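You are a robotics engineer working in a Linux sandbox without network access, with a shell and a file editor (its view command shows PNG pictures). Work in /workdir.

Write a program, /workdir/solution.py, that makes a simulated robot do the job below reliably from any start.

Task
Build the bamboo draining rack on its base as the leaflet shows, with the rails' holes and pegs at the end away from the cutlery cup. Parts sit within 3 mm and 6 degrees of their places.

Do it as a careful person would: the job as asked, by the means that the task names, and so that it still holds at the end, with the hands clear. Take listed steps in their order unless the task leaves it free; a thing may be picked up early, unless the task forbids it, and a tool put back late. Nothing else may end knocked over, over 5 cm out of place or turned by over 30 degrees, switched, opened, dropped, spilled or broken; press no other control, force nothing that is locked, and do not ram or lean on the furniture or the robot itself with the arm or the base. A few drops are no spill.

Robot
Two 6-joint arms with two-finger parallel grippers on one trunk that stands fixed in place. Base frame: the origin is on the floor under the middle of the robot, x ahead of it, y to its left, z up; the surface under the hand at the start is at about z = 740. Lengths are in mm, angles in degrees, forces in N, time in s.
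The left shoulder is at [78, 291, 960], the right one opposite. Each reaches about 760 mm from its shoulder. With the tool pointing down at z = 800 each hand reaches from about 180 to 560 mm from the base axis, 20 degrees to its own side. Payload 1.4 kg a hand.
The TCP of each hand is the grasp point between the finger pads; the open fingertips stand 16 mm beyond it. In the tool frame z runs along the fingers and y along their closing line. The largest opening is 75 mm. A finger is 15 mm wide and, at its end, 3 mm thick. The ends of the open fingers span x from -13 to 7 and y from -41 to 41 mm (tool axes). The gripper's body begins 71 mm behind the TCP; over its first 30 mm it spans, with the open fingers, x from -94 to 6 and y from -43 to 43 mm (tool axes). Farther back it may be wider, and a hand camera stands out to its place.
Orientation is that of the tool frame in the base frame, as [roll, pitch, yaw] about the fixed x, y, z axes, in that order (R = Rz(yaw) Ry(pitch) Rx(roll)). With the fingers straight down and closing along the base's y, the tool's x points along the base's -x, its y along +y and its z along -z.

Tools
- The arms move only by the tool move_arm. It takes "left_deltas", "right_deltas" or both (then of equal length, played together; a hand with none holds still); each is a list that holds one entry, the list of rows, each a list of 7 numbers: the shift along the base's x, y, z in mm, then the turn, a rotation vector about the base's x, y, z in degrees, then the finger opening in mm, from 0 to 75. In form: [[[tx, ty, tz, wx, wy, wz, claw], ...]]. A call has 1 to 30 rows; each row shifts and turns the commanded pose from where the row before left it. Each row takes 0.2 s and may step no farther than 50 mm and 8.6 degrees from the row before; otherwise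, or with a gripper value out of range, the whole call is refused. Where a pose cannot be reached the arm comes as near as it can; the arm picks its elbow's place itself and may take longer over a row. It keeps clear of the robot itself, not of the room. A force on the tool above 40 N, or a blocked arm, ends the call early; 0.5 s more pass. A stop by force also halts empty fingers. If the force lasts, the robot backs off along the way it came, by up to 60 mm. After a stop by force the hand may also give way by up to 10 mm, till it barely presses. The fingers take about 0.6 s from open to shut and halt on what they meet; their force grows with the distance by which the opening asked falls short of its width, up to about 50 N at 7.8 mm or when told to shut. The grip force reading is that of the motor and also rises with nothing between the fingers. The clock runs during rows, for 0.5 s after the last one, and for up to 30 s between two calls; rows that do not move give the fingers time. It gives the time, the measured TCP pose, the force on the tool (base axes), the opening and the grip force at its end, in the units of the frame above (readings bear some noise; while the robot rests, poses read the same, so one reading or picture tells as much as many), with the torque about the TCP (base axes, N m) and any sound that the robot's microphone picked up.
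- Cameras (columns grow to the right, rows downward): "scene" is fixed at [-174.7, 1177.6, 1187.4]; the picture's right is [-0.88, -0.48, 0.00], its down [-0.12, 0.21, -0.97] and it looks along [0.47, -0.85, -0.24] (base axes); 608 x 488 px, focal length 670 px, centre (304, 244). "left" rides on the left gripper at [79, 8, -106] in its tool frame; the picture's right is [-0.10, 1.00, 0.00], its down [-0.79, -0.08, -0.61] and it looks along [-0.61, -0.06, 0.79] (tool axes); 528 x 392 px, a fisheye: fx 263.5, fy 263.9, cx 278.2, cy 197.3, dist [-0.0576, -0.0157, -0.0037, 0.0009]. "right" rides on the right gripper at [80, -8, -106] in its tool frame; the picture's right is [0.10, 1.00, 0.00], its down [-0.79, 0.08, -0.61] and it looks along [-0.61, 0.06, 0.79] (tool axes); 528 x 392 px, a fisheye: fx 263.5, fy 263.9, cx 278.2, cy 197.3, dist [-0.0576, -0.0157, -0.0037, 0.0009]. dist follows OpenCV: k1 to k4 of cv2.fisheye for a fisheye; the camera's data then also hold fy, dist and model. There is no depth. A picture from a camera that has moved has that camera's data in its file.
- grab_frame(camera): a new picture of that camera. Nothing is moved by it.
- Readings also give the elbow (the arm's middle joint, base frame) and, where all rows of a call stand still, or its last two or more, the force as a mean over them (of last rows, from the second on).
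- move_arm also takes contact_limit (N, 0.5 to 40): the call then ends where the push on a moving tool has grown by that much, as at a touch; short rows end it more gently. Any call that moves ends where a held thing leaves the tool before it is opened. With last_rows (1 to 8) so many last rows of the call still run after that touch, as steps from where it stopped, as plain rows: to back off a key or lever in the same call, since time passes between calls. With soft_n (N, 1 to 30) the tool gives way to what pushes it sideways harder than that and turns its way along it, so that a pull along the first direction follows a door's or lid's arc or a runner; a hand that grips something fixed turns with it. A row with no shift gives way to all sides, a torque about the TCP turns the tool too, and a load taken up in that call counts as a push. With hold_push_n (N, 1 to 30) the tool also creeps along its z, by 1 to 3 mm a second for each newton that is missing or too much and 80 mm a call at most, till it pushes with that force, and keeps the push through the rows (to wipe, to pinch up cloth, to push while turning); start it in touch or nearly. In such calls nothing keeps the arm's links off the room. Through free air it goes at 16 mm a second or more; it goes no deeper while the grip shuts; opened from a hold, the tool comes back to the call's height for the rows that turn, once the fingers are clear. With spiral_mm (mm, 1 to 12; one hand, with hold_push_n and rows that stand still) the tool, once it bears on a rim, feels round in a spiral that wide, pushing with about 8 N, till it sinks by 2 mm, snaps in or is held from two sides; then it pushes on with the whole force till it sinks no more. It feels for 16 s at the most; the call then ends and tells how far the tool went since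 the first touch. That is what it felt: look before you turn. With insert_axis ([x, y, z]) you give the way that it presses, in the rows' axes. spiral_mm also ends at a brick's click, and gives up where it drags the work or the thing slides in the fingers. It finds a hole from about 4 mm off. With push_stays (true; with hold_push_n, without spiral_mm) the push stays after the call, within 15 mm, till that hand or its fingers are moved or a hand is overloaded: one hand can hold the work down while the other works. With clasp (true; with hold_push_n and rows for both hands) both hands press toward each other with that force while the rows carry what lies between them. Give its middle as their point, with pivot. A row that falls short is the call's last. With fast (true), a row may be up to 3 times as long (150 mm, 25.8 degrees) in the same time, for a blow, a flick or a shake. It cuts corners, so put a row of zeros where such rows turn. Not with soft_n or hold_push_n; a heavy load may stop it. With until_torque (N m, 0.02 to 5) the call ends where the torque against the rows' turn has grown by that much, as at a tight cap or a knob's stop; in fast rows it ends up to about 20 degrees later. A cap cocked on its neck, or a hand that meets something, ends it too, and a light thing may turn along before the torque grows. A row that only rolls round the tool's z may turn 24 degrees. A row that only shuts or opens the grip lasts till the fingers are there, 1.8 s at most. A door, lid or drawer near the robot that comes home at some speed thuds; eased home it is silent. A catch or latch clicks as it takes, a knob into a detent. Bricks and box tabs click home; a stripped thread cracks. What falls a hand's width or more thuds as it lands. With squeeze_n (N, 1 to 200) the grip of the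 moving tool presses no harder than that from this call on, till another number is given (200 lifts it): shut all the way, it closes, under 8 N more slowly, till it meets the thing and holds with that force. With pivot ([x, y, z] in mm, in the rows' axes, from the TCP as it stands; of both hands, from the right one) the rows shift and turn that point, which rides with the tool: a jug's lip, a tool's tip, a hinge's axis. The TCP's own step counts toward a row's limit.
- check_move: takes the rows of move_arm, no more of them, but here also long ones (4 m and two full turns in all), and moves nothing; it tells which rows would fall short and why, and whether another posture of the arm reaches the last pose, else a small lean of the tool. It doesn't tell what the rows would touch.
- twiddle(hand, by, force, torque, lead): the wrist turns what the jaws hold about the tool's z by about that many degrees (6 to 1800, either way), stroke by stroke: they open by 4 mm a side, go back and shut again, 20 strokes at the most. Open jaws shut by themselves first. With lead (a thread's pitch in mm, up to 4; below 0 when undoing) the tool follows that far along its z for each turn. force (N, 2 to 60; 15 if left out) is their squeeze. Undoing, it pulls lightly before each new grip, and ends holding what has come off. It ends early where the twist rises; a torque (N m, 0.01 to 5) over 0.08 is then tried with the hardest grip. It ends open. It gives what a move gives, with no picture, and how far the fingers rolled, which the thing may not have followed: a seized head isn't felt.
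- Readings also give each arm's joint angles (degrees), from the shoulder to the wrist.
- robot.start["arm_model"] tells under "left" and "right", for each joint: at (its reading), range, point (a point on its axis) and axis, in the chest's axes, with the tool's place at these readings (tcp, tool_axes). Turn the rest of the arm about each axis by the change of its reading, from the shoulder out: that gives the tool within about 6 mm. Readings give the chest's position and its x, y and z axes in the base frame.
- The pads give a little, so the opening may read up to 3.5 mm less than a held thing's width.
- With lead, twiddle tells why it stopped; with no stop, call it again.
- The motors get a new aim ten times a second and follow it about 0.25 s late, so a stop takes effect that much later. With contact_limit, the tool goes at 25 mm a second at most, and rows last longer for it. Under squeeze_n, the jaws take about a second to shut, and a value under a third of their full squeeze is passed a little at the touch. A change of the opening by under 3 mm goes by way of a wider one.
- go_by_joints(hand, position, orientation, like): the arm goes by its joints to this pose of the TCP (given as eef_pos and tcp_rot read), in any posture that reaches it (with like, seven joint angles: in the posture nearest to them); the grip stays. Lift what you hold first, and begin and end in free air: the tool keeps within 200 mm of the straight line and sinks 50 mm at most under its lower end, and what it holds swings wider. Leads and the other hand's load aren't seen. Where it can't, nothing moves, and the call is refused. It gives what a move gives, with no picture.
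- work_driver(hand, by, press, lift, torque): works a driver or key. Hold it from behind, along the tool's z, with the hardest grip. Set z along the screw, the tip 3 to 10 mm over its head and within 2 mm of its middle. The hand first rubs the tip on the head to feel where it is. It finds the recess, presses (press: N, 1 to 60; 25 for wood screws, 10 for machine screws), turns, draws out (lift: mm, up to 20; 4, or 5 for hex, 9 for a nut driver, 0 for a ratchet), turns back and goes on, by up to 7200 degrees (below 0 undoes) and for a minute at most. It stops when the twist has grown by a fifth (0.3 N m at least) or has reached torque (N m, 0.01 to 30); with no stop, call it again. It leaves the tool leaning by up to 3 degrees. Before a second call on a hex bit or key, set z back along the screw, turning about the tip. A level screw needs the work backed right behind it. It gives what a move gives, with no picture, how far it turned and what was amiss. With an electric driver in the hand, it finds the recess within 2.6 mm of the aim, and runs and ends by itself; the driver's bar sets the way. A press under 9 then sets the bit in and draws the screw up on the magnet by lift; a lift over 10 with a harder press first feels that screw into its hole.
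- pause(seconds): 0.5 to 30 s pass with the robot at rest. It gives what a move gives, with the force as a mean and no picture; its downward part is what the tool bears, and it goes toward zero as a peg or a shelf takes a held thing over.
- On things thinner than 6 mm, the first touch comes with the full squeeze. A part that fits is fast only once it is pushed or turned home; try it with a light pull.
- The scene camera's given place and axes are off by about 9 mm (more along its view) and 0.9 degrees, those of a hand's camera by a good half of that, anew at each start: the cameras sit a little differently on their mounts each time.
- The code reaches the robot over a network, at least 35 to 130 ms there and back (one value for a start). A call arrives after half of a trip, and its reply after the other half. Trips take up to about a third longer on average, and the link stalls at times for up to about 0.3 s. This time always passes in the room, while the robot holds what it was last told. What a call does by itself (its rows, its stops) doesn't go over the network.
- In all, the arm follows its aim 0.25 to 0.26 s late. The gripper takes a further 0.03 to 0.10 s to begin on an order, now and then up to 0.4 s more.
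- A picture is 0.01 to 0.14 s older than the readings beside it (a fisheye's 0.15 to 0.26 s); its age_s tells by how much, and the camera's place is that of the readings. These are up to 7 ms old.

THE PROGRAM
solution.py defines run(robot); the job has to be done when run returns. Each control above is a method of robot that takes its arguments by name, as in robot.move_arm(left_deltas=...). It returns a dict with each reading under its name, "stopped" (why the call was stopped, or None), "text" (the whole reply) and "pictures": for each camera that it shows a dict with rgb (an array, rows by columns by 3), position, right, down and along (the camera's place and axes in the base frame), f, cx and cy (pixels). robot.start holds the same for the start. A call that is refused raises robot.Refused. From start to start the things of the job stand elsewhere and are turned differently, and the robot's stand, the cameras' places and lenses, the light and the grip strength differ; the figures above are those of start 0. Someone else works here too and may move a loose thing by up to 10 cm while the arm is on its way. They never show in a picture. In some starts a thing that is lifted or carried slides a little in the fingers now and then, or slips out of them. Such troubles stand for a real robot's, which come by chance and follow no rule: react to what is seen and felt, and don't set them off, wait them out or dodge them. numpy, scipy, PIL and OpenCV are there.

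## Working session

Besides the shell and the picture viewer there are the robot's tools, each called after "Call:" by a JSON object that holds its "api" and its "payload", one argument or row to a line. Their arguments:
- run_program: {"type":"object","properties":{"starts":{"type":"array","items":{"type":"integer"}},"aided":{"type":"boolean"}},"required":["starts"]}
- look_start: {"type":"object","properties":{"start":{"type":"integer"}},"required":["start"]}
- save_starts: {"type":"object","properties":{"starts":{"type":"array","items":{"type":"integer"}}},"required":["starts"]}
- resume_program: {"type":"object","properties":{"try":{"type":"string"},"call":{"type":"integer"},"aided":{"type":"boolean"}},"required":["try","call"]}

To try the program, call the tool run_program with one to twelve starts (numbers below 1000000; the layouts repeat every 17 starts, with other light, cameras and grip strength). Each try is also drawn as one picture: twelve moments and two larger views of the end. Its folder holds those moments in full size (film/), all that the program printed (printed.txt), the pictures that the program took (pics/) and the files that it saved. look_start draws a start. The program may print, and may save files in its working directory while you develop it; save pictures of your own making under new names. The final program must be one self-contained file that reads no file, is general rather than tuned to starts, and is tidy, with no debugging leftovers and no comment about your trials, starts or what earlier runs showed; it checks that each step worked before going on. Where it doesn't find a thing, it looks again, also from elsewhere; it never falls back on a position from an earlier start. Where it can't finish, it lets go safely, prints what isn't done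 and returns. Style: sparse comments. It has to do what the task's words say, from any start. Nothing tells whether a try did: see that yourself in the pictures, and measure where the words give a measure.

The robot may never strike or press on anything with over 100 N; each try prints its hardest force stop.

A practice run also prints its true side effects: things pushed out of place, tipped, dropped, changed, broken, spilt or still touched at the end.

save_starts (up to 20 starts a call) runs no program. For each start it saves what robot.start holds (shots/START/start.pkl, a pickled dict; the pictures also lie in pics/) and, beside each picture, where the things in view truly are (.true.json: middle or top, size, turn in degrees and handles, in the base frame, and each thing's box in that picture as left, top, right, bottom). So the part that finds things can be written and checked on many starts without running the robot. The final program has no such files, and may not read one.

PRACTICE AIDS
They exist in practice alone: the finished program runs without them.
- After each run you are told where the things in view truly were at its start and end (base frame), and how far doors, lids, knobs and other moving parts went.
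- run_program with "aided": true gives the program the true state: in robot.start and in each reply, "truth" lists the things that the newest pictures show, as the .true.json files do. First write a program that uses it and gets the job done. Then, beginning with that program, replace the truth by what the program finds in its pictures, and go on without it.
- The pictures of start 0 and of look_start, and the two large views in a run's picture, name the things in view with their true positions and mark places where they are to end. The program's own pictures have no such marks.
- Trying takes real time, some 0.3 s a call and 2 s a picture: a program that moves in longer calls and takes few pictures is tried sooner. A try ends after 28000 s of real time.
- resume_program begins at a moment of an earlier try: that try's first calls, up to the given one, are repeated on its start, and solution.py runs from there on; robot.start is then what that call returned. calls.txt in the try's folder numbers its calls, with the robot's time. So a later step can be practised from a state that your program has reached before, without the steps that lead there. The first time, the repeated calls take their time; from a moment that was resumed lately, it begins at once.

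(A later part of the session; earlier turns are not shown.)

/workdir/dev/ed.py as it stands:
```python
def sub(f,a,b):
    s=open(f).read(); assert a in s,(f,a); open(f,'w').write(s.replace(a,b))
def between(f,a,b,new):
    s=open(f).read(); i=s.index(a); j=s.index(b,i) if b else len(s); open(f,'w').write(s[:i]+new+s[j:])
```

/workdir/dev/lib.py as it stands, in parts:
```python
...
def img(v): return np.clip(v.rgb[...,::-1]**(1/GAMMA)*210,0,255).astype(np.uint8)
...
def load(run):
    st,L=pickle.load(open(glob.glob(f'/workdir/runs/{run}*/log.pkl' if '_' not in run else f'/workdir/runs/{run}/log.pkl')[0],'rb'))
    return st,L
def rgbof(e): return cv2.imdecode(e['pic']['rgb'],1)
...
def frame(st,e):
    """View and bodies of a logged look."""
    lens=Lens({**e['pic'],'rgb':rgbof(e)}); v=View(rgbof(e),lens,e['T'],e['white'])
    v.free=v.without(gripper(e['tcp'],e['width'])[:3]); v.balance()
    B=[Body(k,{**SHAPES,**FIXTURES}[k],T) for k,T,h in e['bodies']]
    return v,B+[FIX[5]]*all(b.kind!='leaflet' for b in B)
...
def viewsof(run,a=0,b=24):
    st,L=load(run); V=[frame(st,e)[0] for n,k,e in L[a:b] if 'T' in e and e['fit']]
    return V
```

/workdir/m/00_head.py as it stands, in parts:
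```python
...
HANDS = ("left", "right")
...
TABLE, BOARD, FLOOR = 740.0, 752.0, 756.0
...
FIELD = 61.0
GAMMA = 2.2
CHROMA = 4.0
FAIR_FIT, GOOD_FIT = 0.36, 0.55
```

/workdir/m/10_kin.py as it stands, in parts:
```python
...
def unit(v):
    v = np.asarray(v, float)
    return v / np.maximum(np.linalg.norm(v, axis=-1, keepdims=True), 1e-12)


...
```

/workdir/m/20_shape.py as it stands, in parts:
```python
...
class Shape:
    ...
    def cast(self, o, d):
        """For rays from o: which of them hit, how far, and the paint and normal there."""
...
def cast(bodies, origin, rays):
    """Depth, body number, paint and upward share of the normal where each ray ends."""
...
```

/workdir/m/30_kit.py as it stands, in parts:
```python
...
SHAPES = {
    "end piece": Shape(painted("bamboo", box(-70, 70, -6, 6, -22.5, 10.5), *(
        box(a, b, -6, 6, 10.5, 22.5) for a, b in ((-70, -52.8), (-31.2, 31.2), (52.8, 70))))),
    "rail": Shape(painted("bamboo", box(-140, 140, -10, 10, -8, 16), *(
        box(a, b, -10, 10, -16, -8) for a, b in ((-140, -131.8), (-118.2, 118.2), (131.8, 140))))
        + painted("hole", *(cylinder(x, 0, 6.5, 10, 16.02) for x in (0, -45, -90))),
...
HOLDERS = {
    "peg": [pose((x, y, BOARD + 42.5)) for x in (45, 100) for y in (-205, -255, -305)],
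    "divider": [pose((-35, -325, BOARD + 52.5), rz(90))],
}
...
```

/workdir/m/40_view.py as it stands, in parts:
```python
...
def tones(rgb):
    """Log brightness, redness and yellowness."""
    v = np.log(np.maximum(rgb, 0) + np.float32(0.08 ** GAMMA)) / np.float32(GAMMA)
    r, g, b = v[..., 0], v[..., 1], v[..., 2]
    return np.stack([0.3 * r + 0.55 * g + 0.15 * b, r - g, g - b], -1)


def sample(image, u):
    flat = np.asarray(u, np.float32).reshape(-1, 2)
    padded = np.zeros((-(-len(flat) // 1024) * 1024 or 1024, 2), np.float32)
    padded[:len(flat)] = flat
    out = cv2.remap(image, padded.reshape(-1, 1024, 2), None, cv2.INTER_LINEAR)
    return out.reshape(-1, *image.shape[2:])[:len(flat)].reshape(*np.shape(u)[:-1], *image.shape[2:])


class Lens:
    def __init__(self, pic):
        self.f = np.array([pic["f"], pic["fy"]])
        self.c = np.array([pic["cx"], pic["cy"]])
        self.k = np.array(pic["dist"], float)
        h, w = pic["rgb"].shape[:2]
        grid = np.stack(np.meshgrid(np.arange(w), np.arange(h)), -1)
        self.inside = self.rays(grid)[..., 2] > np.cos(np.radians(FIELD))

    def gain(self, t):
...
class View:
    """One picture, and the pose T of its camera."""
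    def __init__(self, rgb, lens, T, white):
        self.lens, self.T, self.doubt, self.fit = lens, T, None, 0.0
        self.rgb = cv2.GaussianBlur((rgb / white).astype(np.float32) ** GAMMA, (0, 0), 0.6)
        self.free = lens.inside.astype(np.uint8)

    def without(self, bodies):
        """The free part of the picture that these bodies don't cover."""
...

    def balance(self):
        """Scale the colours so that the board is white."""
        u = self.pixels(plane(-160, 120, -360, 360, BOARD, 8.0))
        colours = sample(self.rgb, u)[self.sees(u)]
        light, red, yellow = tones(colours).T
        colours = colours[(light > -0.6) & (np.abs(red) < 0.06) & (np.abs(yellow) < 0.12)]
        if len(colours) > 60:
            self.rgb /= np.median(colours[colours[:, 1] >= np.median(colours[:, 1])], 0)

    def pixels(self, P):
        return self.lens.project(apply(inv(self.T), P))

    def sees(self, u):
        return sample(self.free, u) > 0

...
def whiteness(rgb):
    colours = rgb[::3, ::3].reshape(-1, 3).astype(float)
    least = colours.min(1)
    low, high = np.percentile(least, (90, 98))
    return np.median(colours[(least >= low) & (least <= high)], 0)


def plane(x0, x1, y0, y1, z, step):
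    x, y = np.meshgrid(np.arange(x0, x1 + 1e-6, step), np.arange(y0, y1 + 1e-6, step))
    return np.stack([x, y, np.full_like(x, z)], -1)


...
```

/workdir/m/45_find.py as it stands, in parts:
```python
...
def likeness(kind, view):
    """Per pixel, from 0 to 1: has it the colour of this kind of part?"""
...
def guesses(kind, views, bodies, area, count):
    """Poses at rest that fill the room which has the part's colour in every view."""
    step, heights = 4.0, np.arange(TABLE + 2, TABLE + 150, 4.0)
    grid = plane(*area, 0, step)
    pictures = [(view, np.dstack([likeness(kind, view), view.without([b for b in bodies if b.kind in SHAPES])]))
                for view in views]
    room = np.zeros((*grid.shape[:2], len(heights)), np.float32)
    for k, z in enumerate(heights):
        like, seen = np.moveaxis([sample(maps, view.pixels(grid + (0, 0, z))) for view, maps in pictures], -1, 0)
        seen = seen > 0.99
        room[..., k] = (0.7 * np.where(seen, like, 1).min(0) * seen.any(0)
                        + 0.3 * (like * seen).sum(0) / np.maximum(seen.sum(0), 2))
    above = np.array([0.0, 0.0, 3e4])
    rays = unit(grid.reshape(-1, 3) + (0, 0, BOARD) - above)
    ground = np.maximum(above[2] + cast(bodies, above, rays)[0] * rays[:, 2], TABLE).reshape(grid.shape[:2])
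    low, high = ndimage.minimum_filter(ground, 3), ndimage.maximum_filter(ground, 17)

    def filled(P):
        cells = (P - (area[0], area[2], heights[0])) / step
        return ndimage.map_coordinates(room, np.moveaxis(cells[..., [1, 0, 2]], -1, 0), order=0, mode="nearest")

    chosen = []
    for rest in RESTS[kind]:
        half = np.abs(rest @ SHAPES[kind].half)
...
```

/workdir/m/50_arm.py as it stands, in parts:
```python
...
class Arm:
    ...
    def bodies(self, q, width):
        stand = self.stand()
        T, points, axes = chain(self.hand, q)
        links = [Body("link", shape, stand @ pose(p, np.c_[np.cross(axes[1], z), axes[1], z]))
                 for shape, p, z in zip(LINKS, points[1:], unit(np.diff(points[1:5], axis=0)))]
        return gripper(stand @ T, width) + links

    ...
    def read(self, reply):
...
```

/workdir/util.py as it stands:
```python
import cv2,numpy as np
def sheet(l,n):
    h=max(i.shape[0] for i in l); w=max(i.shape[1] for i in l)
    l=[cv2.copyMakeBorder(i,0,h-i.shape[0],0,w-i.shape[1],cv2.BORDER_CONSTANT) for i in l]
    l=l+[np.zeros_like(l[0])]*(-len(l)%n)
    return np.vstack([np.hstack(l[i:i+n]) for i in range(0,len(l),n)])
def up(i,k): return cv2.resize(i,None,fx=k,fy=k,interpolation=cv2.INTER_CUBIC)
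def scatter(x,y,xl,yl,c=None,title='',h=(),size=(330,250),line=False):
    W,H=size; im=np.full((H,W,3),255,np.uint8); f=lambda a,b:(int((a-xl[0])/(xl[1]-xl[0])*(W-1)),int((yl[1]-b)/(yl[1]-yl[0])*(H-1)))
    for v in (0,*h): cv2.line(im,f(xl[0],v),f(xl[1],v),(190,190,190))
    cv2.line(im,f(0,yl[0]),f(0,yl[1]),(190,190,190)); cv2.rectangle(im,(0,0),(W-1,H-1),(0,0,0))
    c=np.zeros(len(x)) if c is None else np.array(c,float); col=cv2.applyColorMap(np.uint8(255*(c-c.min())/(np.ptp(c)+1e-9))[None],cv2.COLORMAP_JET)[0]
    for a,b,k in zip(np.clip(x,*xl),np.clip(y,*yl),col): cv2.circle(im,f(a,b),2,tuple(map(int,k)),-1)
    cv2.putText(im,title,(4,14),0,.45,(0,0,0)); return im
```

```bash
cd /workdir && cat t26.py dev/cases.py dev/lib.py dev/hooks.py dev/inject.py dev/full.py build.sh dev/ed.py
```

```text
# dropped parts: name run a b kind x y z tilt yaw
exec(open('dev/lib.py').read())
CASES={'a':('017_start71',208,236,'peg'),'b':('012_start0',210,237,'peg'),'c':('017_start70',283,309,'divider'),'d':('017_start84',54,65,'end piece'),'e':('017_start77',127,137,'peg'),
'f':('017_start82',337,346,'divider'),'g':('017_start82',300,309,'cup'),'h':('014_start65',53,63,'end piece'),'i':('017_start80',54,63,'end piece')}
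exec(open('dev/cases.py').read())
ims=[]
for name in sys.argv[1:]:
    run,a,b,kind=CASES[name]; st,L=load(run); o=origin(int(run.split('start')[1])); V=viewsof(run,a,b); E=[e for n,k,e in L[a:b] if 'T' in e and e['fit']]
    v,B=frame(st,E[0]); B=[x for x in B if x.kind!='leaflet']
    ts=[t for e in E for t in e['truth'] if KIND.get(t['name'])==kind and all(np.linalg.norm(t['centre']-o-x.T[:3,3])>8 for x in B if x.kind==kind)]
    t=ts[0]; p=t['centre']-o; print(name,kind,p,t['tilt'],t['yaw'],end=' ')
    for W in ([V[:4],V] if len(V)>5 else [V]):
        t0=time.time(); G=guesses(kind,W,B,EVERYWHERE,3); q=seek(kind,W,B,[],EVERYWHERE)
        print('|',len(W),[int(np.linalg.norm(g[:3,3]-p)) for g in G],q and '%s t%d %s'%((q.T[:3,3]-p).round(1),np.degrees(np.arccos(q.T[2,2]*.99999)),np.round(q.fit,2)),'%.0fs'%(time.time()-t0),end=' ')
    print()
    for v in V[:4]:
        u=v.pixels(p).astype(int); im=cv2.copyMakeBorder(show(v,v.match([q],B+[q],3),2) if q else up(img(v),2),140,140,140,140,0); u=np.clip(u,0,(527,391)); ims.append(im[2*u[1]:2*u[1]+280,2*u[0]:2*u[0]+280])
cv2.imwrite('v/a.png',sheet(ims,4))
import os,glob,sys,pickle,time,json
os.environ['OPENBLAS_NUM_THREADS']='1'
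sys.path.insert(0,'/workdir')
for f in sorted(glob.glob('/workdir/m/*.py')): exec(compile(open(f).read(),f,'exec'))
from util import *
cv2.setNumThreads(1)
np.set_printoptions(precision=2,suppress=True,linewidth=190)
def campose(p):
    R=np.c_[p['right'],p['down'],p['along']]; u,_,v=np.linalg.svd(R); return pose(p['position'],u@v)
def rd(r,h): return pose(r[h+'_eef_pos'],Rotation.from_euler('xyz',r[h+'_tcp_rot'],degrees=True).as_matrix())
KIND={'bamboo end piece':'end piece','drilled bamboo rail':'rail','brown peg':'peg','cutlery cup':'cup','cup divider':'divider'}
def truth0(s):
    d={}
    for f in glob.glob(f'/workdir/shots/{s%17}/pics/*.true.json'):
        j=json.load(open(f)); j=j if isinstance(j,list) else j.get('things',j)
        for t in j: d[(t['name'],tuple(t.get('centre',t.get('middle',[0]))))]=t
    return list(d.values())
def origin(s): return np.array([*[t for t in truth0(s) if t['name']=='rack base'][0]['centre'][:2],0.])
class Fake:
    Refused=ValueError
    def __init__(s,st): s.start=st; s.T={h:rd(st,h) for h in HANDS}; s.r=dict(st); s.q={h:ik(h,s.T[h]) for h in HANDS}
    def move_arm(s,**k):
        for h in HANDS:
            for r in k.get(h+'_deltas',[[]])[0]:
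                assert np.linalg.norm(r[:3])<50 and np.linalg.norm(r[3:6])<8.6
                s.T[h]=nudged(s.T[h],np.array(r[:6])); q=ik(h,s.T[h]); s.q[h]=np.clip(s.q[h],q-STICTION,q+STICTION); T=fk(h,s.q[h])
                s.r.update({h+'_eef_pos':T[:3,3],h+'_tcp_rot':Rotation.from_matrix(T[:3,:3]).as_euler('xyz',True),h+'_gripper_width':r[6],'stopped':None,'time':s.r['time']+.2})
        s.r['time']+=.6
        return dict(s.r)
    def grab_frame(s,camera): return s.start
def img(v): return np.clip(v.rgb[...,::-1]**(1/GAMMA)*210,0,255).astype(np.uint8)
def show(v,m,k=2):
    im=up(img(v),k).copy()
    P,r,g,w=pull(m,1)
    for u,a in zip((v.pixels(P)+.5)*k-.5,w): cv2.circle(im,(int(round(u[0]*16)),int(round(u[1]*16))),14,(0,255,0) if a>.5 else (0,0,255),-1,cv2.LINE_AA,4)
    return im
def load(run):
    st,L=pickle.load(open(glob.glob(f'/workdir/runs/{run}*/log.pkl' if '_' not in run else f'/workdir/runs/{run}/log.pkl')[0],'rb'))
    return st,L
def rgbof(e): return cv2.imdecode(e['pic']['rgb'],1)
_LENS=[]
def survey(s,run='008'):
    st,L=load(f'{run}_start{s}'); V=[]
    for n,k,e in L:
        if 'T' in e:
            if not _LENS: _LENS.append(Lens(st['pictures']['left']))
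            v=View(rgbof(e),Lens(st['pictures'][e['hand']]) if abs(e['pic']['f']-_LENS[0].f[0])>.01 else _LENS[0],e['T'],e['white']); v.free=e['free']; v.balance(); V.append(v)
    B=[]
    for t in truth0(s):
        if t['name'] in KIND:
            k=KIND[t['name']]; B.append(Body(k,SHAPES[k],pose((*(t['centre']-origin(s))[:2],np.mean(t['foot_top_z'])),rz(t['yaw'])@rx(90 if t['tilt']>80 else 0)))); B[-1].tilt=t['tilt']
    return V,B
FIX=[Body(k,s,np.eye(4)) for k,s in FIXTURES.items()]
def frame(st,e):
    """View and bodies of a logged look."""
    lens=Lens({**e['pic'],'rgb':rgbof(e)}); v=View(rgbof(e),lens,e['T'],e['white'])
    v.free=v.without(gripper(e['tcp'],e['width'])[:3]); v.balance()
    B=[Body(k,{**SHAPES,**FIXTURES}[k],T) for k,T,h in e['bodies']]
    return v,B+[FIX[5]]*all(b.kind!='leaflet' for b in B)
def cellat(run,call,cls=None):
    """The cell as it was at this call (arm errors from the last saved state)."""
    st,L=load(run); c=(cls or Builder)(Fake(st))
    n=max(k for k in (int(f.split('state')[1][:-4]) for f in glob.glob(f'/workdir/runs/{run}/state*.pkl')) if k<=call)
    arms,parts,c.base.T,c.base.doubt,*lf=pickle.load(open(f'/workdir/runs/{run}/state{n}.pkl','rb'))
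    if lf: c.leaflet.T,c.leaflet.shape=lf[0],LEAFLET
    for a,d in zip(c.arms,arms): a.__dict__.update(d)
    for kind,T,doubt,name in parts:
        c.parts.append(Body(kind,SHAPES[kind],T,doubt)); c.parts[-1].place=next((p for p in PLACES if p.name==name),None)
    e=[e for k,_,e in L[:call] if k=='move_arm'][-1]
    for a in c.arms: a.aim=rd(e,a.hand); a.read(e); a.claw=a.width
    e=[e for k,_,e in L[:call] if 'T' in e][-1]
    if call>n and len(e['bodies'])-6==len(c.parts):
        for p,b in zip(c.parts,e['bodies'][6:]): p.T=b[1]
    return c,st,L
def viewsof(run,a=0,b=24):
    st,L=load(run); V=[frame(st,e)[0] for n,k,e in L[a:b] if 'T' in e and e['fit']]
    return V


import os as _os, pickle as _pickle, time as _time
np.set_printoptions(precision=2, suppress=True, linewidth=190)
cv2.setNumThreads(1)
LOG = []
class Spy:
    def __init__(self, robot):
        self.robot, self.start, self.Refused = robot, robot.start, robot.Refused
        self.last = robot.start; self.n = 0; self.truth = robot.start.get("truth")
    def __getattr__(self, name):
        def call(**k):
            r = getattr(self.robot, name)(**k)
            self.n += 1
            if name != "grab_frame": self.last = r
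            else: self.truth = r.get("truth")
            if r.get("stopped"): print("STOP", self.n, r["stopped"])
            e = {a: b for a, b in r.items() if a != "pictures"}
            if name == "grab_frame":
                p = dict(r["pictures"][k["camera"]]); p["rgb"] = cv2.imencode(".png", p["rgb"])[1]; e["pic"] = p
            LOG.append((name, k, e))
            return r
        return call
def dump(robot):
    st = dict(robot.start); st["pictures"] = {h: dict(p) for h, p in st.get("pictures", {}).items()}
    _pickle.dump((st, LOG), open("log.pkl", "wb"))
    print("cpu %.0f s, sim %.0f s, calls %d" % (_time.process_time(), robot.last["time"], robot.n))
_look = Cell.look
def _spylook(self, arm):
    v = _look(self, arm)
    LOG[-1][2].update(T=v.T, hand=arm.hand, white=arm.white, fit=v.fit, gfit=getattr(v, "grip_fit", None), tcp=arm.tcp(), width=arm.width,
                      bodies=[(b.kind, b.T, b is arm.held) for b in self.fixtures + self.parts])
    if v.fit < .3: print("weak view", len(LOG), round(v.fit, 2))
    return v
Cell.look = _spylook
_play = Arm.play
def _spyplay(self, path, *a, **k):
    t0 = self.tcp()
    r = _play(self, path, *a, **k)
    if len(path): LOG[-1][2].update(hand=self.hand, t0=t0, want=self.stand() @ fk(self.hand, path[-1]), got=self.tcp())
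    return r
Arm.play = _spyplay
def save(cell, robot):
    arms = [{k: v for k, v in a.__dict__.items() if k not in ("robot", "held", "lens", "grasp")} for a in cell.arms]
    parts = [(p.kind, p.T, p.doubt, p.place and p.place.name) for p in cell.parts]
    _pickle.dump((arms, parts, cell.base.T, cell.base.doubt, cell.leaflet.T), open("state%d.pkl" % robot.n, "wb"))
def restore(cell, path):
    arms, parts, cell.base.T, cell.base.doubt, cell.leaflet.T = _pickle.load(open(path, "rb")); cell.leaflet.shape = LEAFLET
    for a, d in zip(cell.arms, arms): a.__dict__.update(d)
    for kind, T, doubt, name in parts:
        cell.parts.append(Body(kind, SHAPES[kind], T, doubt)); cell.parts[-1].place = next((p for p in PLACES if p.name == name), None)
_step = Builder.step
def _spystep(self, *a):
    robot = self.arms[0].robot; save(self, robot); note("\n@%d %.0fs" % (robot.n, robot.last["time"]))
    return _step(self, *a)
Builder.step = _spystep
NOTES = open("notes.txt", "w")
def note(*a):
    print(*[x.round(1) if isinstance(x, np.ndarray) else round(float(x), 2) if isinstance(x, (float, np.floating)) else x for x in a], end=" ", file=NOTES, flush=True)
def _wrap(cls, name, after=None, before=None):
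    f = getattr(cls, name)
    def g(self, *a, **k):
        if before: before(self, *a)
        r = f(self, *a, **k)
        if after: after(self, r, *a)
        return r
    setattr(cls, name, g)
def _desc(h):
    T = h.T @ h.grasp.T; return '%s t%d y%d' % (h.arm.hand[0], np.degrees(np.arctan2(-T[2, 0], -T[2, 2])), np.degrees(np.arctan2(-T[0, 1], T[1, 1])))
_wrap(Planner, "choose", lambda s, r, *a: r[2] and note(r[1].name, r[2][0].grasp.width, ">".join(map(_desc, r[2]))))
_wrap(Cell, "examine", lambda s, r, pl, v: s.parts and s.parts[-1].kind == pl.kind and np.linalg.norm(offset(s.parts[-1].T, s.seat(pl))[:3]) < 25 and (note("ok%.1f" % s.parts[-1].fit[0]) if r else note("EX", s.parts[-1].fit[0], offset(s.parts[-1].T, s.seat(pl)))))
_wrap(Cell, "take_stock", lambda s, r, *a: note("stock", len(a[0]), "missing", [k for k in SHAPES if s.missing(k)]))
_G = {}
def _g1(s, r, arm, views):
    d = offset(inv(_G[0] @ inv(arm.grip)), np.eye(4))
    for n, k, e in LOG[-len(views):]: e["bodies"] = [(b.kind, b.T, b is arm.held) for b in s.fixtures + s.parts]
    if np.abs(d).max() > 2 or len(views) < 2: note("GRIP%d" % len(views), len(LOG), d[[0, 2, 4]])
_wrap(Cell, "find_grip", _g1, lambda s, arm, view: _G.update({0: arm.grip}))
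_follow = Arm.follow
def _spyfollow(self, path, speed=.8, *a, **k):
    _follow(self, path, speed, *a, **k)
    if speed == .05: e = LOG[-1][2]; note("*%.0f,%.0f" % tuple(offset(e["got"], e["want"])[:2]))
Arm.follow = _spyfollow
_tinit = Trouble.__init__
def _spytrouble(self, *a):
    _tinit(self, *a); note("\nTROUBLE", len(LOG), *a); _G["n"] = _G.get("n", 0) + 1
    if _G["n"] > MAXT: raise KeyError("enough")
MAXT = 4
Trouble.__init__ = _spytrouble
MAXT = 7
def _start_no():
    import re
    m = re.search(r"start(\d+)", _os.getcwd())
    return int(m.group(1)) if m else None
_rng = np.random.default_rng(_start_no())
_SETS = (["end piece", "rail"], ["peg"], ["cup", "divider"], ["rail", "peg"])
_TODO = {k: [int(_rng.integers(0, {"peg": 6, "rail": 2, "end piece": 2}.get(k, 1))), int(_rng.integers(12, 24))]
         for k in _SETS[(_start_no() if _start_no() is not None else int(_rng.integers(99))) % len(_SETS)]}
note(_start_no(), _TODO)
_play2, _cur = Arm.play, {}
def _injplay(self, path, claw=None, rest=0):
    job = self.held and _TODO.get(self.held.kind)
    if job and self.claw == 0 and len(path) > 2:
        if _cur.get("part") is not self.held: _cur["part"] = self.held; job[0] -= 1
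        if job[0] < 0:
            if job[1] < len(path):
                del _TODO[self.held.kind]
                _play2(self, path[:job[1] + 1]); note("DROP", self.held.kind, (self.tcp() @ self.grip)[:3, 3].round())
                self.robot.move_arm(**{self.hand + "_deltas": [[[0] * 6 + [min(75, self.width + 9)]] * 3]})
                return _play2(self, [], 0, 3)
            job[1] -= len(path)
    return _play2(self, path, claw, rest)
Arm.play = _injplay
def run(robot):
    robot = Spy(robot)
    try:
        b = Builder(robot); b.build(); b.leave()
        note("\nOPEN:", [p.name for p in b.open_places()])
    except KeyError: pass
    except Exception:
        import traceback; note(traceback.format_exc()[-700:]); print("exception")
    finally:
        dump(robot)
#!/bin/sh
cat m/*.py "$@" > solution.py
def sub(f,a,b):
    s=open(f).read(); assert a in s,(f,a); open(f,'w').write(s.replace(a,b))
def between(f,a,b,new):
    s=open(f).read(); i=s.index(a); j=s.index(b,i) if b else len(s); open(f,'w').write(s[:i]+new+s[j:])
```

```bash
cd /workdir && time python t26.py a b c d e f g h i 2>&1 | cut -c1-200 | tail -60
```

```text
a peg [ 45. -36. 819.] 90 179.0 | 4 [511, 476, 496, 551, 551, 551] None 2s | 12 [590, 567, 599, 393, 393, 391] None 3s 
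b peg [  8.  41. 819.] 90 90.0 | 4 [419, 431, 407, 41, 41, 41] None 2s | 12 [415, 19, 19, 16, 16, 439] None 3s 
c divider [-138. -208.  774.] 90 -161.0 | 4 [33, 31, 42, 13, 1, 17] [-0.4 -0.6  0.9] t89 [  0.63 217.9    0.99] 2s | 12 [37, 31, 45, 9, 17, 21] [-0.4 -0.6  0.9] t89 [  0.63 217.89   0.99] 4s 
d end piece [-26.  18. 784.] 5 -27.0 | 4 [346, 322, 335, 384, 367] None 2s 
e peg [105.  75. 766.] 108 97.0 | 4 [343, 12, 13] [ 2.4  0.9 -0.1] t72 [ 0.69 75.25  0.94] 2s 
f divider [-138. -233.  753.] 90 -135.0 | 4 [433, 419, 436, 3, 15, 12, 21, 26, 28] [-0.5 -0.2  0.6] t89 [  0.81 159.22   1.  ] 2s 
g cup [ -48. -183.  794.] 0 -175.0 | 4 [237, 325, 329, 234, 234, 250, 221, 233, 225] [-0.4 -0.2  0.5] t0 [  0.7  421.6    0.85] 5s 
h end piece [ -57. -109.  790.] 2 -57.0 | 4 [6, 19, 23, 415, 426, 443] [-0.3 -0.  -0.1] t1 [  0.72 305.05   0.89] 3s 
i end piece [-119. -222.  758.] 90 -91.0 | 4 [22, 23, 26, 2, 14, 14] [-0.1 -0.4 -0. ] t89 [  0.85 227.55   0.99] 3s 
real	0m37.323s
user	0m36.963s
sys	0m0.335s
```

```bash
cd /workdir && cat > t27.py <<'E'
exec(open('dev/lib.py').read())
run,a,b,kind=('017_start84',54,65,'end piece')
st,L=load(run); V=viewsof(run,a,b); E=[e for n,k,e in L[a:b] if 'T' in e and e['fit']]
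v,B=frame(st,E[0])
print([(b.kind,b.T[:3,3].round()) for b in B if b.kind in SHAPES and b.kind!='peg'])
ims=[img(v) for v in V]+[np.dstack([(likeness(kind,v)*255).astype(np.uint8)]*2+[255*v.without([b for b in B if b.kind in SHAPES])]) for v in V]
cv2.imwrite('v/a.png',cv2.resize(sheet(ims,4),None,fx=.75,fy=.75))
E
python t27.py
```

```text
[('divider', array([ -35., -326.,  805.])), ('rail', array([-54., 279., 768.])), ('rail', array([ 24., 210., 769.])), ('cup', array([-110., -325.,  794.])), ('end piece', array([  -0., -124.,  779.]))]
```

View /workdir/v/a.png

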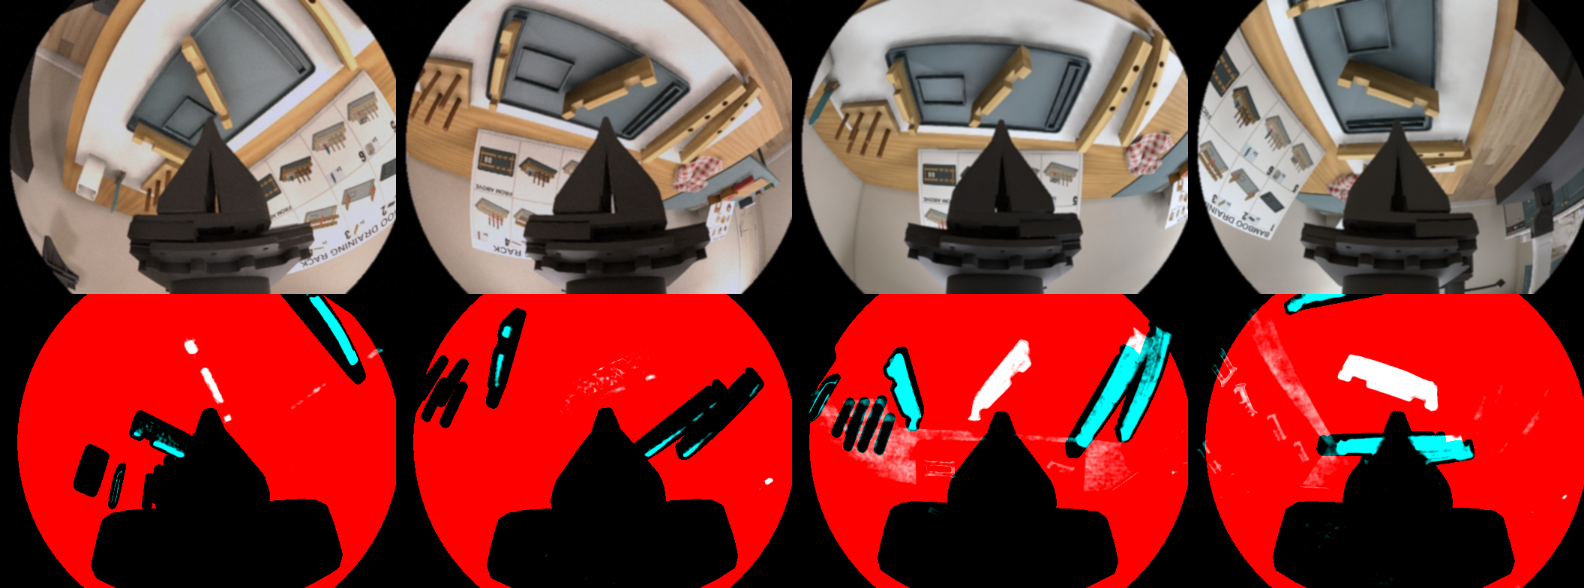

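```bash
cd /workdir && cat > t28.py <<'E'
exec(open('dev/lib.py').read())
# board colour after balance, using cast to pick true board pixels
runs=sorted(glob.glob('runs/01[3-7]_start*/log.pkl'))
for r in runs:
    run=r.split('/')[1]; st,L=load(run); out={}
    E=[e for n,k,e in L if 'T' in e and e['fit']]
    for h in HANDS:
        es=[e for e in E if e['hand']==h]; es=es[:3]+es[3::12]; rows=[]
        for e in es:
            v,B=frame(st,e); P=plane(-160,120,-360,360,BOARD,12.).reshape(-1,3); u=v.pixels(P)
            who=cast(B[:5]+B[6:],v.T[:3,3],unit(P-v.T[:3,3]))[1]; m=v.sees(u)&(who==1)
            if m.sum()<20: continue
            t=tones(sample(v.rgb,u))[m]; raw=sample(rgbof(e),u)[m]; ok=raw.max(1)<250
            rows.append([*np.median(t[ok] if ok.sum()>5 else t,0),1-ok.mean()])
        if rows:
            rows=np.array(rows); out[h]='%s w%s red %.2f..%.2f yel %.2f..%.2f clip %.2f'%(h[0],es[0]['white'].astype(int),rows[:,1].min(),rows[:,1].max(),rows[:,2].min(),rows[:,2].max(),rows[:,3].max())
    if out: print(run[:3]+run[9:],*out.values(),sep=' | ')
E
python t28.py
```

```text
0130 | l w[221 215 197] red -0.00..0.01 yel 0.00..0.01 clip 0.00 | r w[208 197 176] red 0.00..0.01 yel 0.00..0.01 clip 0.05
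01329 | l w[233 214 190] red -0.00..0.02 yel 0.00..0.02 clip 0.28 | r w[203 189 169] red -0.00..0.01 yel -0.00..0.02 clip 0.00
01339 | l w[201 185 163] red 0.00..0.01 yel 0.00..0.01 clip 0.00 | r w[190 183 164] red 0.00..0.02 yel 0.00..0.04 clip 0.34
01342 | l w[217 206 188] red 0.00..0.02 yel 0.00..0.02 clip 0.24 | r w[205 196 179] red -0.00..0.01 yel 0.00..0.02 clip 0.52
01453 | l w[246 253 244] red 0.00..0.03 yel 0.00..0.03 clip 0.20 | r w[178 165 143] red -0.00..0.01 yel -0.00..0.01 clip 0.11
01455 | l w[212 203 184] red -0.00..0.01 yel 0.00..0.01 clip 0.00 | r w[170 163 149] red 0.00..0.02 yel 0.01..0.02 clip 0.00
01457 | l w[185 184 176] red 0.00..0.01 yel -0.01..0.01 clip 0.00 | r w[171 160 147] red 0.00..0.02 yel 0.01..0.02 clip 0.30
01458 | l w[207 191 176] red -0.01..0.01 yel -0.02..0.01 clip 0.01 | r w[157 158 149] red -0.03..0.00 yel -0.01..0.01 clip 0.00
01461 | l w[253 245 229] red -0.00..0.02 yel -0.01..0.01 clip 0.36 | r w[233 218 196] red -0.00..0.03 yel -0.00..0.02 clip 0.37
01462 | l w[206 190 171] red -0.01..0.01 yel -0.00..0.01 clip 0.00 | r w[168 159 141] red -0.00..0.01 yel -0.01..0.01 clip 0.00
01464 | l w[188 183 171] red 0.00..0.01 yel 0.00..0.00 clip 0.00 | r w[193 183 168] red -0.00..0.00 yel 0.00..0.01 clip 0.06
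01465 | l w[190 178 161] red -0.00..0.02 yel 0.00..0.03 clip 0.07 | r w[198 187 164] red 0.00..0.03 yel 0.00..0.03 clip 0.35
01466 | l w[221 212 195] red -0.00..0.02 yel 0.00..0.01 clip 0.09 | r w[174 158 138] red 0.00..0.01 yel 0.00..0.02 clip 0.00
01467 | l w[201 187 169] red 0.00..0.02 yel 0.01..0.01 clip 0.00 | r w[171 157 136] red -0.00..0.01 yel -0.00..0.01 clip 0.00
01672 | l w[199 196 177] red -0.01..0.01 yel 0.00..0.02 clip 0.00 | r w[194 195 182] red -0.00..0.02 yel 0.00..0.03 clip 0.07
01769 | l w[189 183 166] red 0.00..0.01 yel 0.00..0.00 clip 0.01 | r w[197 186 163] red -0.00..0.01 yel 0.00..0.01 clip 0.16
01770 | l w[252 250 236] red 0.00..0.04 yel -0.00..0.08 clip 0.51 | r w[231 213 195] red 0.00..0.05 yel 0.00..0.04 clip 0.87
01771 | l w[227 226 204] red -0.00..0.02 yel -0.00..0.06 clip 0.43 | r w[199 190 167] red -0.00..0.01 yel 0.00..0.01 clip 0.13
01777 | l w[136 133 120] red -0.00..0.00 yel 0.00..0.01 clip 0.00 | r w[164 153 133] red -0.05..0.01 yel -0.02..0.01 clip 0.00
01780 | l w[177 170 153] red 0.00..0.02 yel 0.00..0.02 clip 0.00 | r w[180 184 175] red -0.00..0.01 yel -0.00..0.01 clip 0.00
01781 | l w[212 203 190] red 0.00..0.01 yel -0.00..0.01 clip 0.00 | r w[172 158 140] red -0.01..0.01 yel -0.00..0.01 clip 0.00
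01782 | l w[191 182 165] red -0.02..0.02 yel -0.01..0.03 clip 0.00 | r w[167 151 128] red -0.00..0.03 yel 0.00..0.04 clip 0.18
01784 | l w[255 248 215] red -0.01..0.12 yel 0.01..0.11 clip 0.63 | r w[190 175 150] red -0.06..0.01 yel -0.02..0.01 clip 0.20
```

```bash
cd /workdir && cat > t29.py <<'E'
exec(open('dev/lib.py').read())
ims=[]
for run,h in (('017_start84','left'),('017_start70','right'),('017_start70','left')):
    st,L=load(run); E=[(n,e) for n,k,e in L if 'T' in e and e['fit'] and e['hand']==h]
    R=[]
    for n,e in E:
        v,B=frame(st,e); P=plane(-160,120,-360,360,BOARD,12.).reshape(-1,3); u=v.pixels(P)
        who=cast(B[:5]+B[6:],v.T[:3,3],unit(P-v.T[:3,3]))[1]; m=v.sees(u)&(who==1)
        raw=sample(rgbof(e),u)[m]
        if len(raw)<10: continue
        o=np.argsort(raw.sum(1)); R.append(((raw.max(1)>=250).mean(),n,len(raw),[raw[o[int(f*len(o))]] for f in (.1,.3,.5,.7,.9)],e))
    R.sort(key=lambda r:r[0])
    for r in R[::-max(1,len(R)//4)][:4]: print(run,h,'%.2f'%r[0],*r[1:3],*r[3]); ims.append(rgbof(r[4])[...,::-1])
cv2.imwrite('v/a.png',cv2.resize(sheet(ims,4),None,fx=.7,fy=.7))
E
python t29.py
```

```text
017_start84 left 0.70 grab_frame 499 [202 182 155] [252 231 196] [255 248 212] [253 255 226] [255 255 234]
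017_start84 left 0.49 grab_frame 1070 [108 109  98] [160 164 147] [237 215 185] [255 255 224] [255 255 241]
017_start84 left 0.37 grab_frame 573 [79 83 70] [134 138 126] [190 169 140] [255 240 207] [254 254 240]
017_start84 left 0.28 grab_frame 792 [77 79 69] [113 117 105] [177 157 131] [245 224 193] [254 254 224]
017_start70 right 1.00 grab_frame 356 [255 250 233] [253 253 241] [255 254 241] [255 255 243] [255 255 245]
017_start70 right 0.30 grab_frame 388 [241 224 208] [247 232 218] [249 234 219] [248 235 223] [250 237 223]
017_start70 right 0.13 grab_frame 921 [142  99  53] [167 123  75] [206 186 170] [228 208 189] [255 236 216]
017_start70 right 0.00 grab_frame 287 [77 53 28] [195 178 161] [218 198 181] [225 206 187] [234 216 199]
017_start70 left 0.85 grab_frame 507 [236 232 215] [252 252 252] [254 254 253] [255 255 254] [255 255 255]
017_start70 left 0.22 grab_frame 396 [170 166 154] [213 208 194] [236 232 218] [247 243 230] [255 255 249]
017_start70 left 0.02 grab_frame 257 [116 109  98] [173 168 156] [218 215 201] [232 232 217] [239 239 231]
017_start70 left 0.00 grab_frame 392 [41 62 58] [169 167 158] [199 197 182] [214 207 195] [219 218 206]
```

View /workdir/v/a.png

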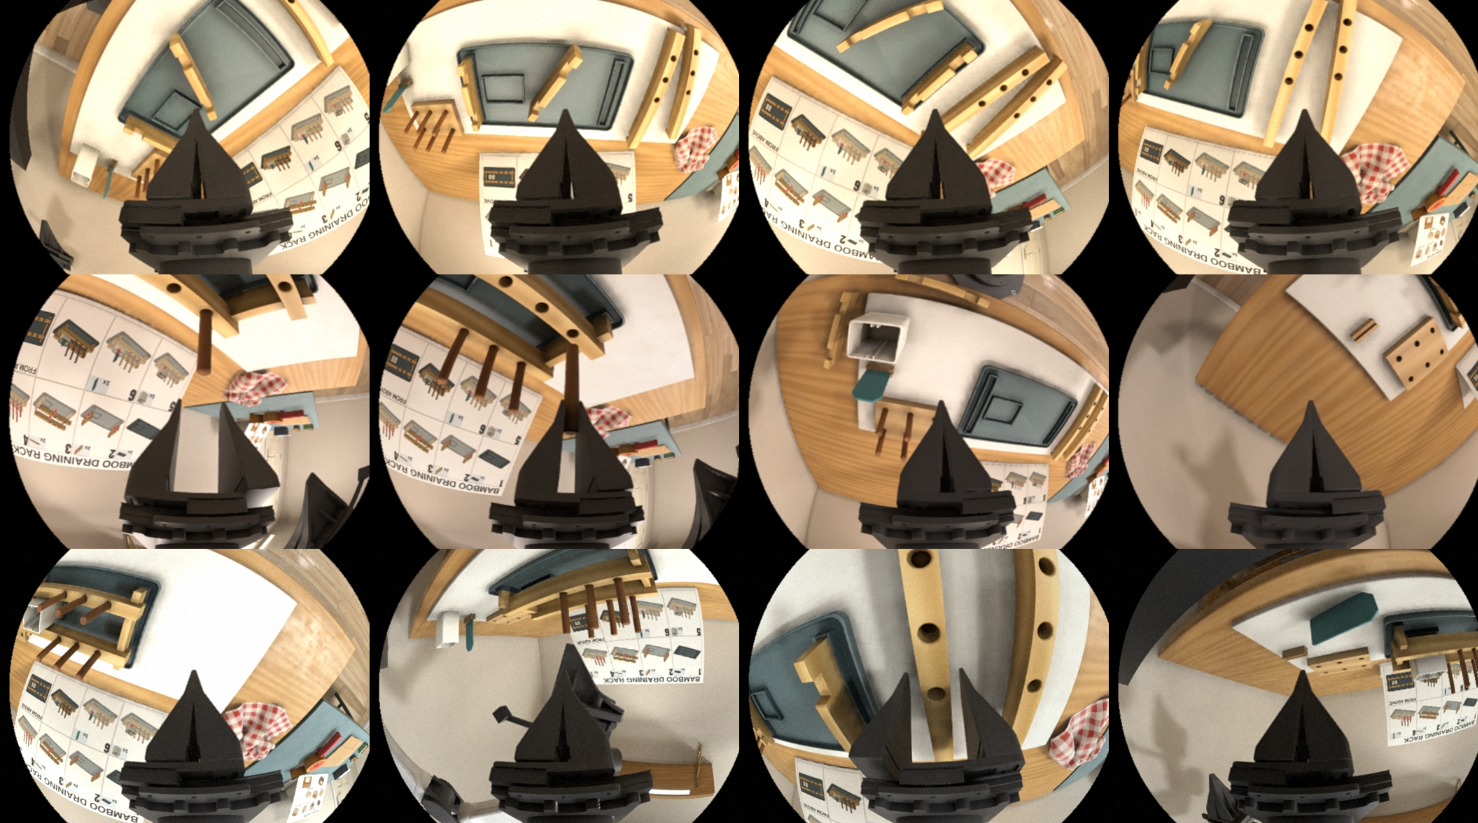

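```bash
cd /workdir && cat > e.py <<'E'
exec(open('dev/ed.py').read())
f='m/40_view.py'
sub(f,'''        self.free = lens.inside.astype(np.uint8)
''','''        self.free, self.peak = lens.inside.astype(np.uint8), cv2.dilate(rgb.max(-1), None)
''')
sub(f,'''[self.sees(u)]
        light, red''','''[self.sees(u) & (sample(self.peak, u) < CLIPPED)]
        light, red''')
sub(f,'''    colours = rgb[::3, ::3].reshape(-1, 3).astype(float)
''','''    colours = rgb[cv2.dilate(rgb.max(-1), None) < CLIPPED].astype(float)
''')
sub('m/00_head.py','GAMMA = 2.2\n','GAMMA, CLIPPED = 2.2, 253\n')
sub('dev/lib.py',"v=View(rgbof(e),lens,e['T'],e['white'])","v=View(rgbof(e),lens,e['T'],whiteness(st['pictures'][e['hand']]['rgb']))")
sub('t28.py',"es[0]['white']","whiteness(st['pictures'][h]['rgb'])")
E
python e.py && python t28.py | grep -E "^(01453|01461|0177|01784|01782)" ; python t26.py d
```

```text
01453 | l w[209 207 190] red -0.00..0.02 yel -0.00..0.02 clip 0.20 | r w[178 166 143] red -0.00..0.01 yel 0.00..0.01 clip 0.11
01461 | l w[223 208 191] red -0.00..0.01 yel -0.01..0.01 clip 0.36 | r w[229 213 191] red -0.00..0.02 yel -0.00..0.02 clip 0.37
01770 | l w[212 201 183] red -0.00..0.01 yel -0.00..0.01 clip 0.51 | r w[230 211 193] red 0.00..0.02 yel -0.00..0.02 clip 0.87
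01771 | l w[227 225 204] red -0.00..0.01 yel -0.00..0.03 clip 0.43 | r w[198 189 167] red 0.00..0.01 yel 0.00..0.01 clip 0.13
01777 | l w[136 133 120] red -0.00..0.00 yel 0.00..0.01 clip 0.00 | r w[165 153 133] red -0.05..0.01 yel -0.02..0.01 clip 0.00
01782 | l w[190 182 165] red -0.02..0.02 yel -0.02..0.03 clip 0.00 | r w[166 150 127] red -0.00..0.03 yel -0.00..0.04 clip 0.18
01784 | l w[222 195 159] red -0.10..0.01 yel -0.04..0.03 clip 0.63 | r w[189 174 149] red -0.06..0.01 yel -0.01..0.01 clip 0.20
d end piece [-26.  18. 784.] 5 -27.0 | 4 [5, 13, 15, 451, 434, 465] [-0.5  0.7  0.4] t4 [  0.7  308.79   0.97] 4s 
```

```bash
cd /workdir && cat > e.py <<'E'
exec(open('dev/ed.py').read())
f='m/40_view.py'
sub(f,'''        grid = np.stack(np.meshgrid(np.arange(w), np.arange(h)), -1)
        self.inside = self.rays(grid)[..., 2] > np.cos(np.radians(FIELD))
''','''        rays = self.rays(np.stack(np.meshgrid(np.arange(w), np.arange(h)), -1))
        self.inside, self.coarse = rays[..., 2] > np.cos(np.radians(FIELD)), rays[1::3, 1::3]
''')
sub(f,'''    def balance(self):''','''    def depths(self, bodies):
        """Per pixel: how far the sight is free of these bodies."""
        rays = self.lens.coarse @ self.T[:3, :3].T
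        depth = np.minimum(cast(bodies, self.T[:3, 3], rays.reshape(-1, 3))[0], 1200).astype(np.float32)
        return cv2.resize(cv2.erode(depth.reshape(rays.shape[:2]), None), self.free.shape[::-1])

    def balance(self):''')
f='m/45_find.py'
between(f,'''    pictures = [(view, np.dstack(''','''        room[..., k] = ''','''    parts = [body for body in bodies if body.kind in SHAPES]
    alike = [part for part in parts if part.shape.paints[0] == SHAPES[kind].paints[0]]
    pictures = [(view, np.dstack([likeness(kind, view), view.without(alike) * view.depths(parts)])) for view in views]
    eyes = np.array([view.T[:3, 3] for view in views])[:, None, None]
    room = np.zeros((*grid.shape[:2], len(heights)), np.float32)
    for k, z in enumerate(heights):
        P = grid + (0, 0, z)
        like, depth = np.moveaxis([sample(maps, view.pixels(P)) for view, maps in pictures], -1, 0)
        seen = depth > np.linalg.norm(P - eyes, axis=-1)
''')
sub(f,'''    ground = np.maximum(above[2] + cast(bodies, above, rays)[0] * rays[:, 2], TABLE).reshape(grid.shape[:2])
''','''    depth = cast([body for body in bodies if body.kind not in HOLDERS], above, rays)[0]
    ground = np.maximum(above[2] + depth * rays[:, 2], TABLE).reshape(grid.shape[:2])
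''')
E
python e.py && python t26.py a b c d e f g h i | cut -c1-260
```

```text
a peg [ 45. -36. 819.] 90 179.0 | 4 [0, 12, 24, 48, 48, 48] [0.1 0.3 0.9] t89 [ 0.8  99.9   0.97] 3s | 12 [0, 12, 12, 393, 393] [0.1 0.3 0.9] t89 [ 0.8  99.9   0.97] 5s 
b peg [  8.  41. 819.] 90 90.0 | 4 [1, 419, 11, 442, 442, 442] [-0.6  0.2  1.1] t89 [  0.59 106.57   0.98] 2s | 12 [1, 11, 23, 437, 437] [-0.6  0.2  1.1] t89 [  0.59 106.57   0.98] 4s 
c divider [-138. -208.  774.] 90 -161.0 | 4 [33, 31, 42, 26, 20, 1, 13, 17] [-0.4 -0.6  0.9] t89 [  0.62 217.89   0.99] 3s | 12 [37, 31, 45, 9, 8, 21] [-0.4 -0.6  0.9] t89 [  0.62 217.89   0.99] 5s 
d end piece [-26.  18. 784.] 5 -27.0 | 4 [5, 13, 15, 420, 416, 436] [-0.5  0.7  0.4] t4 [  0.7  308.79   0.97] 4s 
e peg [105.  75. 766.] 108 97.0 | 4 [343, 6, 12] [ 2.4  0.9 -0.1] t72 [ 0.69 75.2   0.94] 2s 
f divider [-138. -233.  753.] 90 -135.0 | 4 [59, 58, 59, 3, 15, 12, 21, 26, 28] [-0.5 -0.2  0.6] t89 [  0.81 159.22   1.  ] 3s 
g cup [ -48. -183.  794.] 0 -175.0 | 4 [237, 273, 329, 234, 234, 250, 221, 233, 225] [-0.4 -0.2  0.5] t0 [  0.7  421.6    0.85] 6s 
h end piece [ -57. -109.  790.] 2 -57.0 | 4 [6, 19, 23, 415, 426, 437] [-0.3 -0.  -0.1] t1 [  0.72 305.06   0.89] 4s 
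i end piece [-119. -222.  758.] 90 -91.0 | 4 [21, 29, 23, 2, 14, 14] [-0.1 -0.4 -0. ] t89 [  0.85 227.55   0.99] 3s 
```

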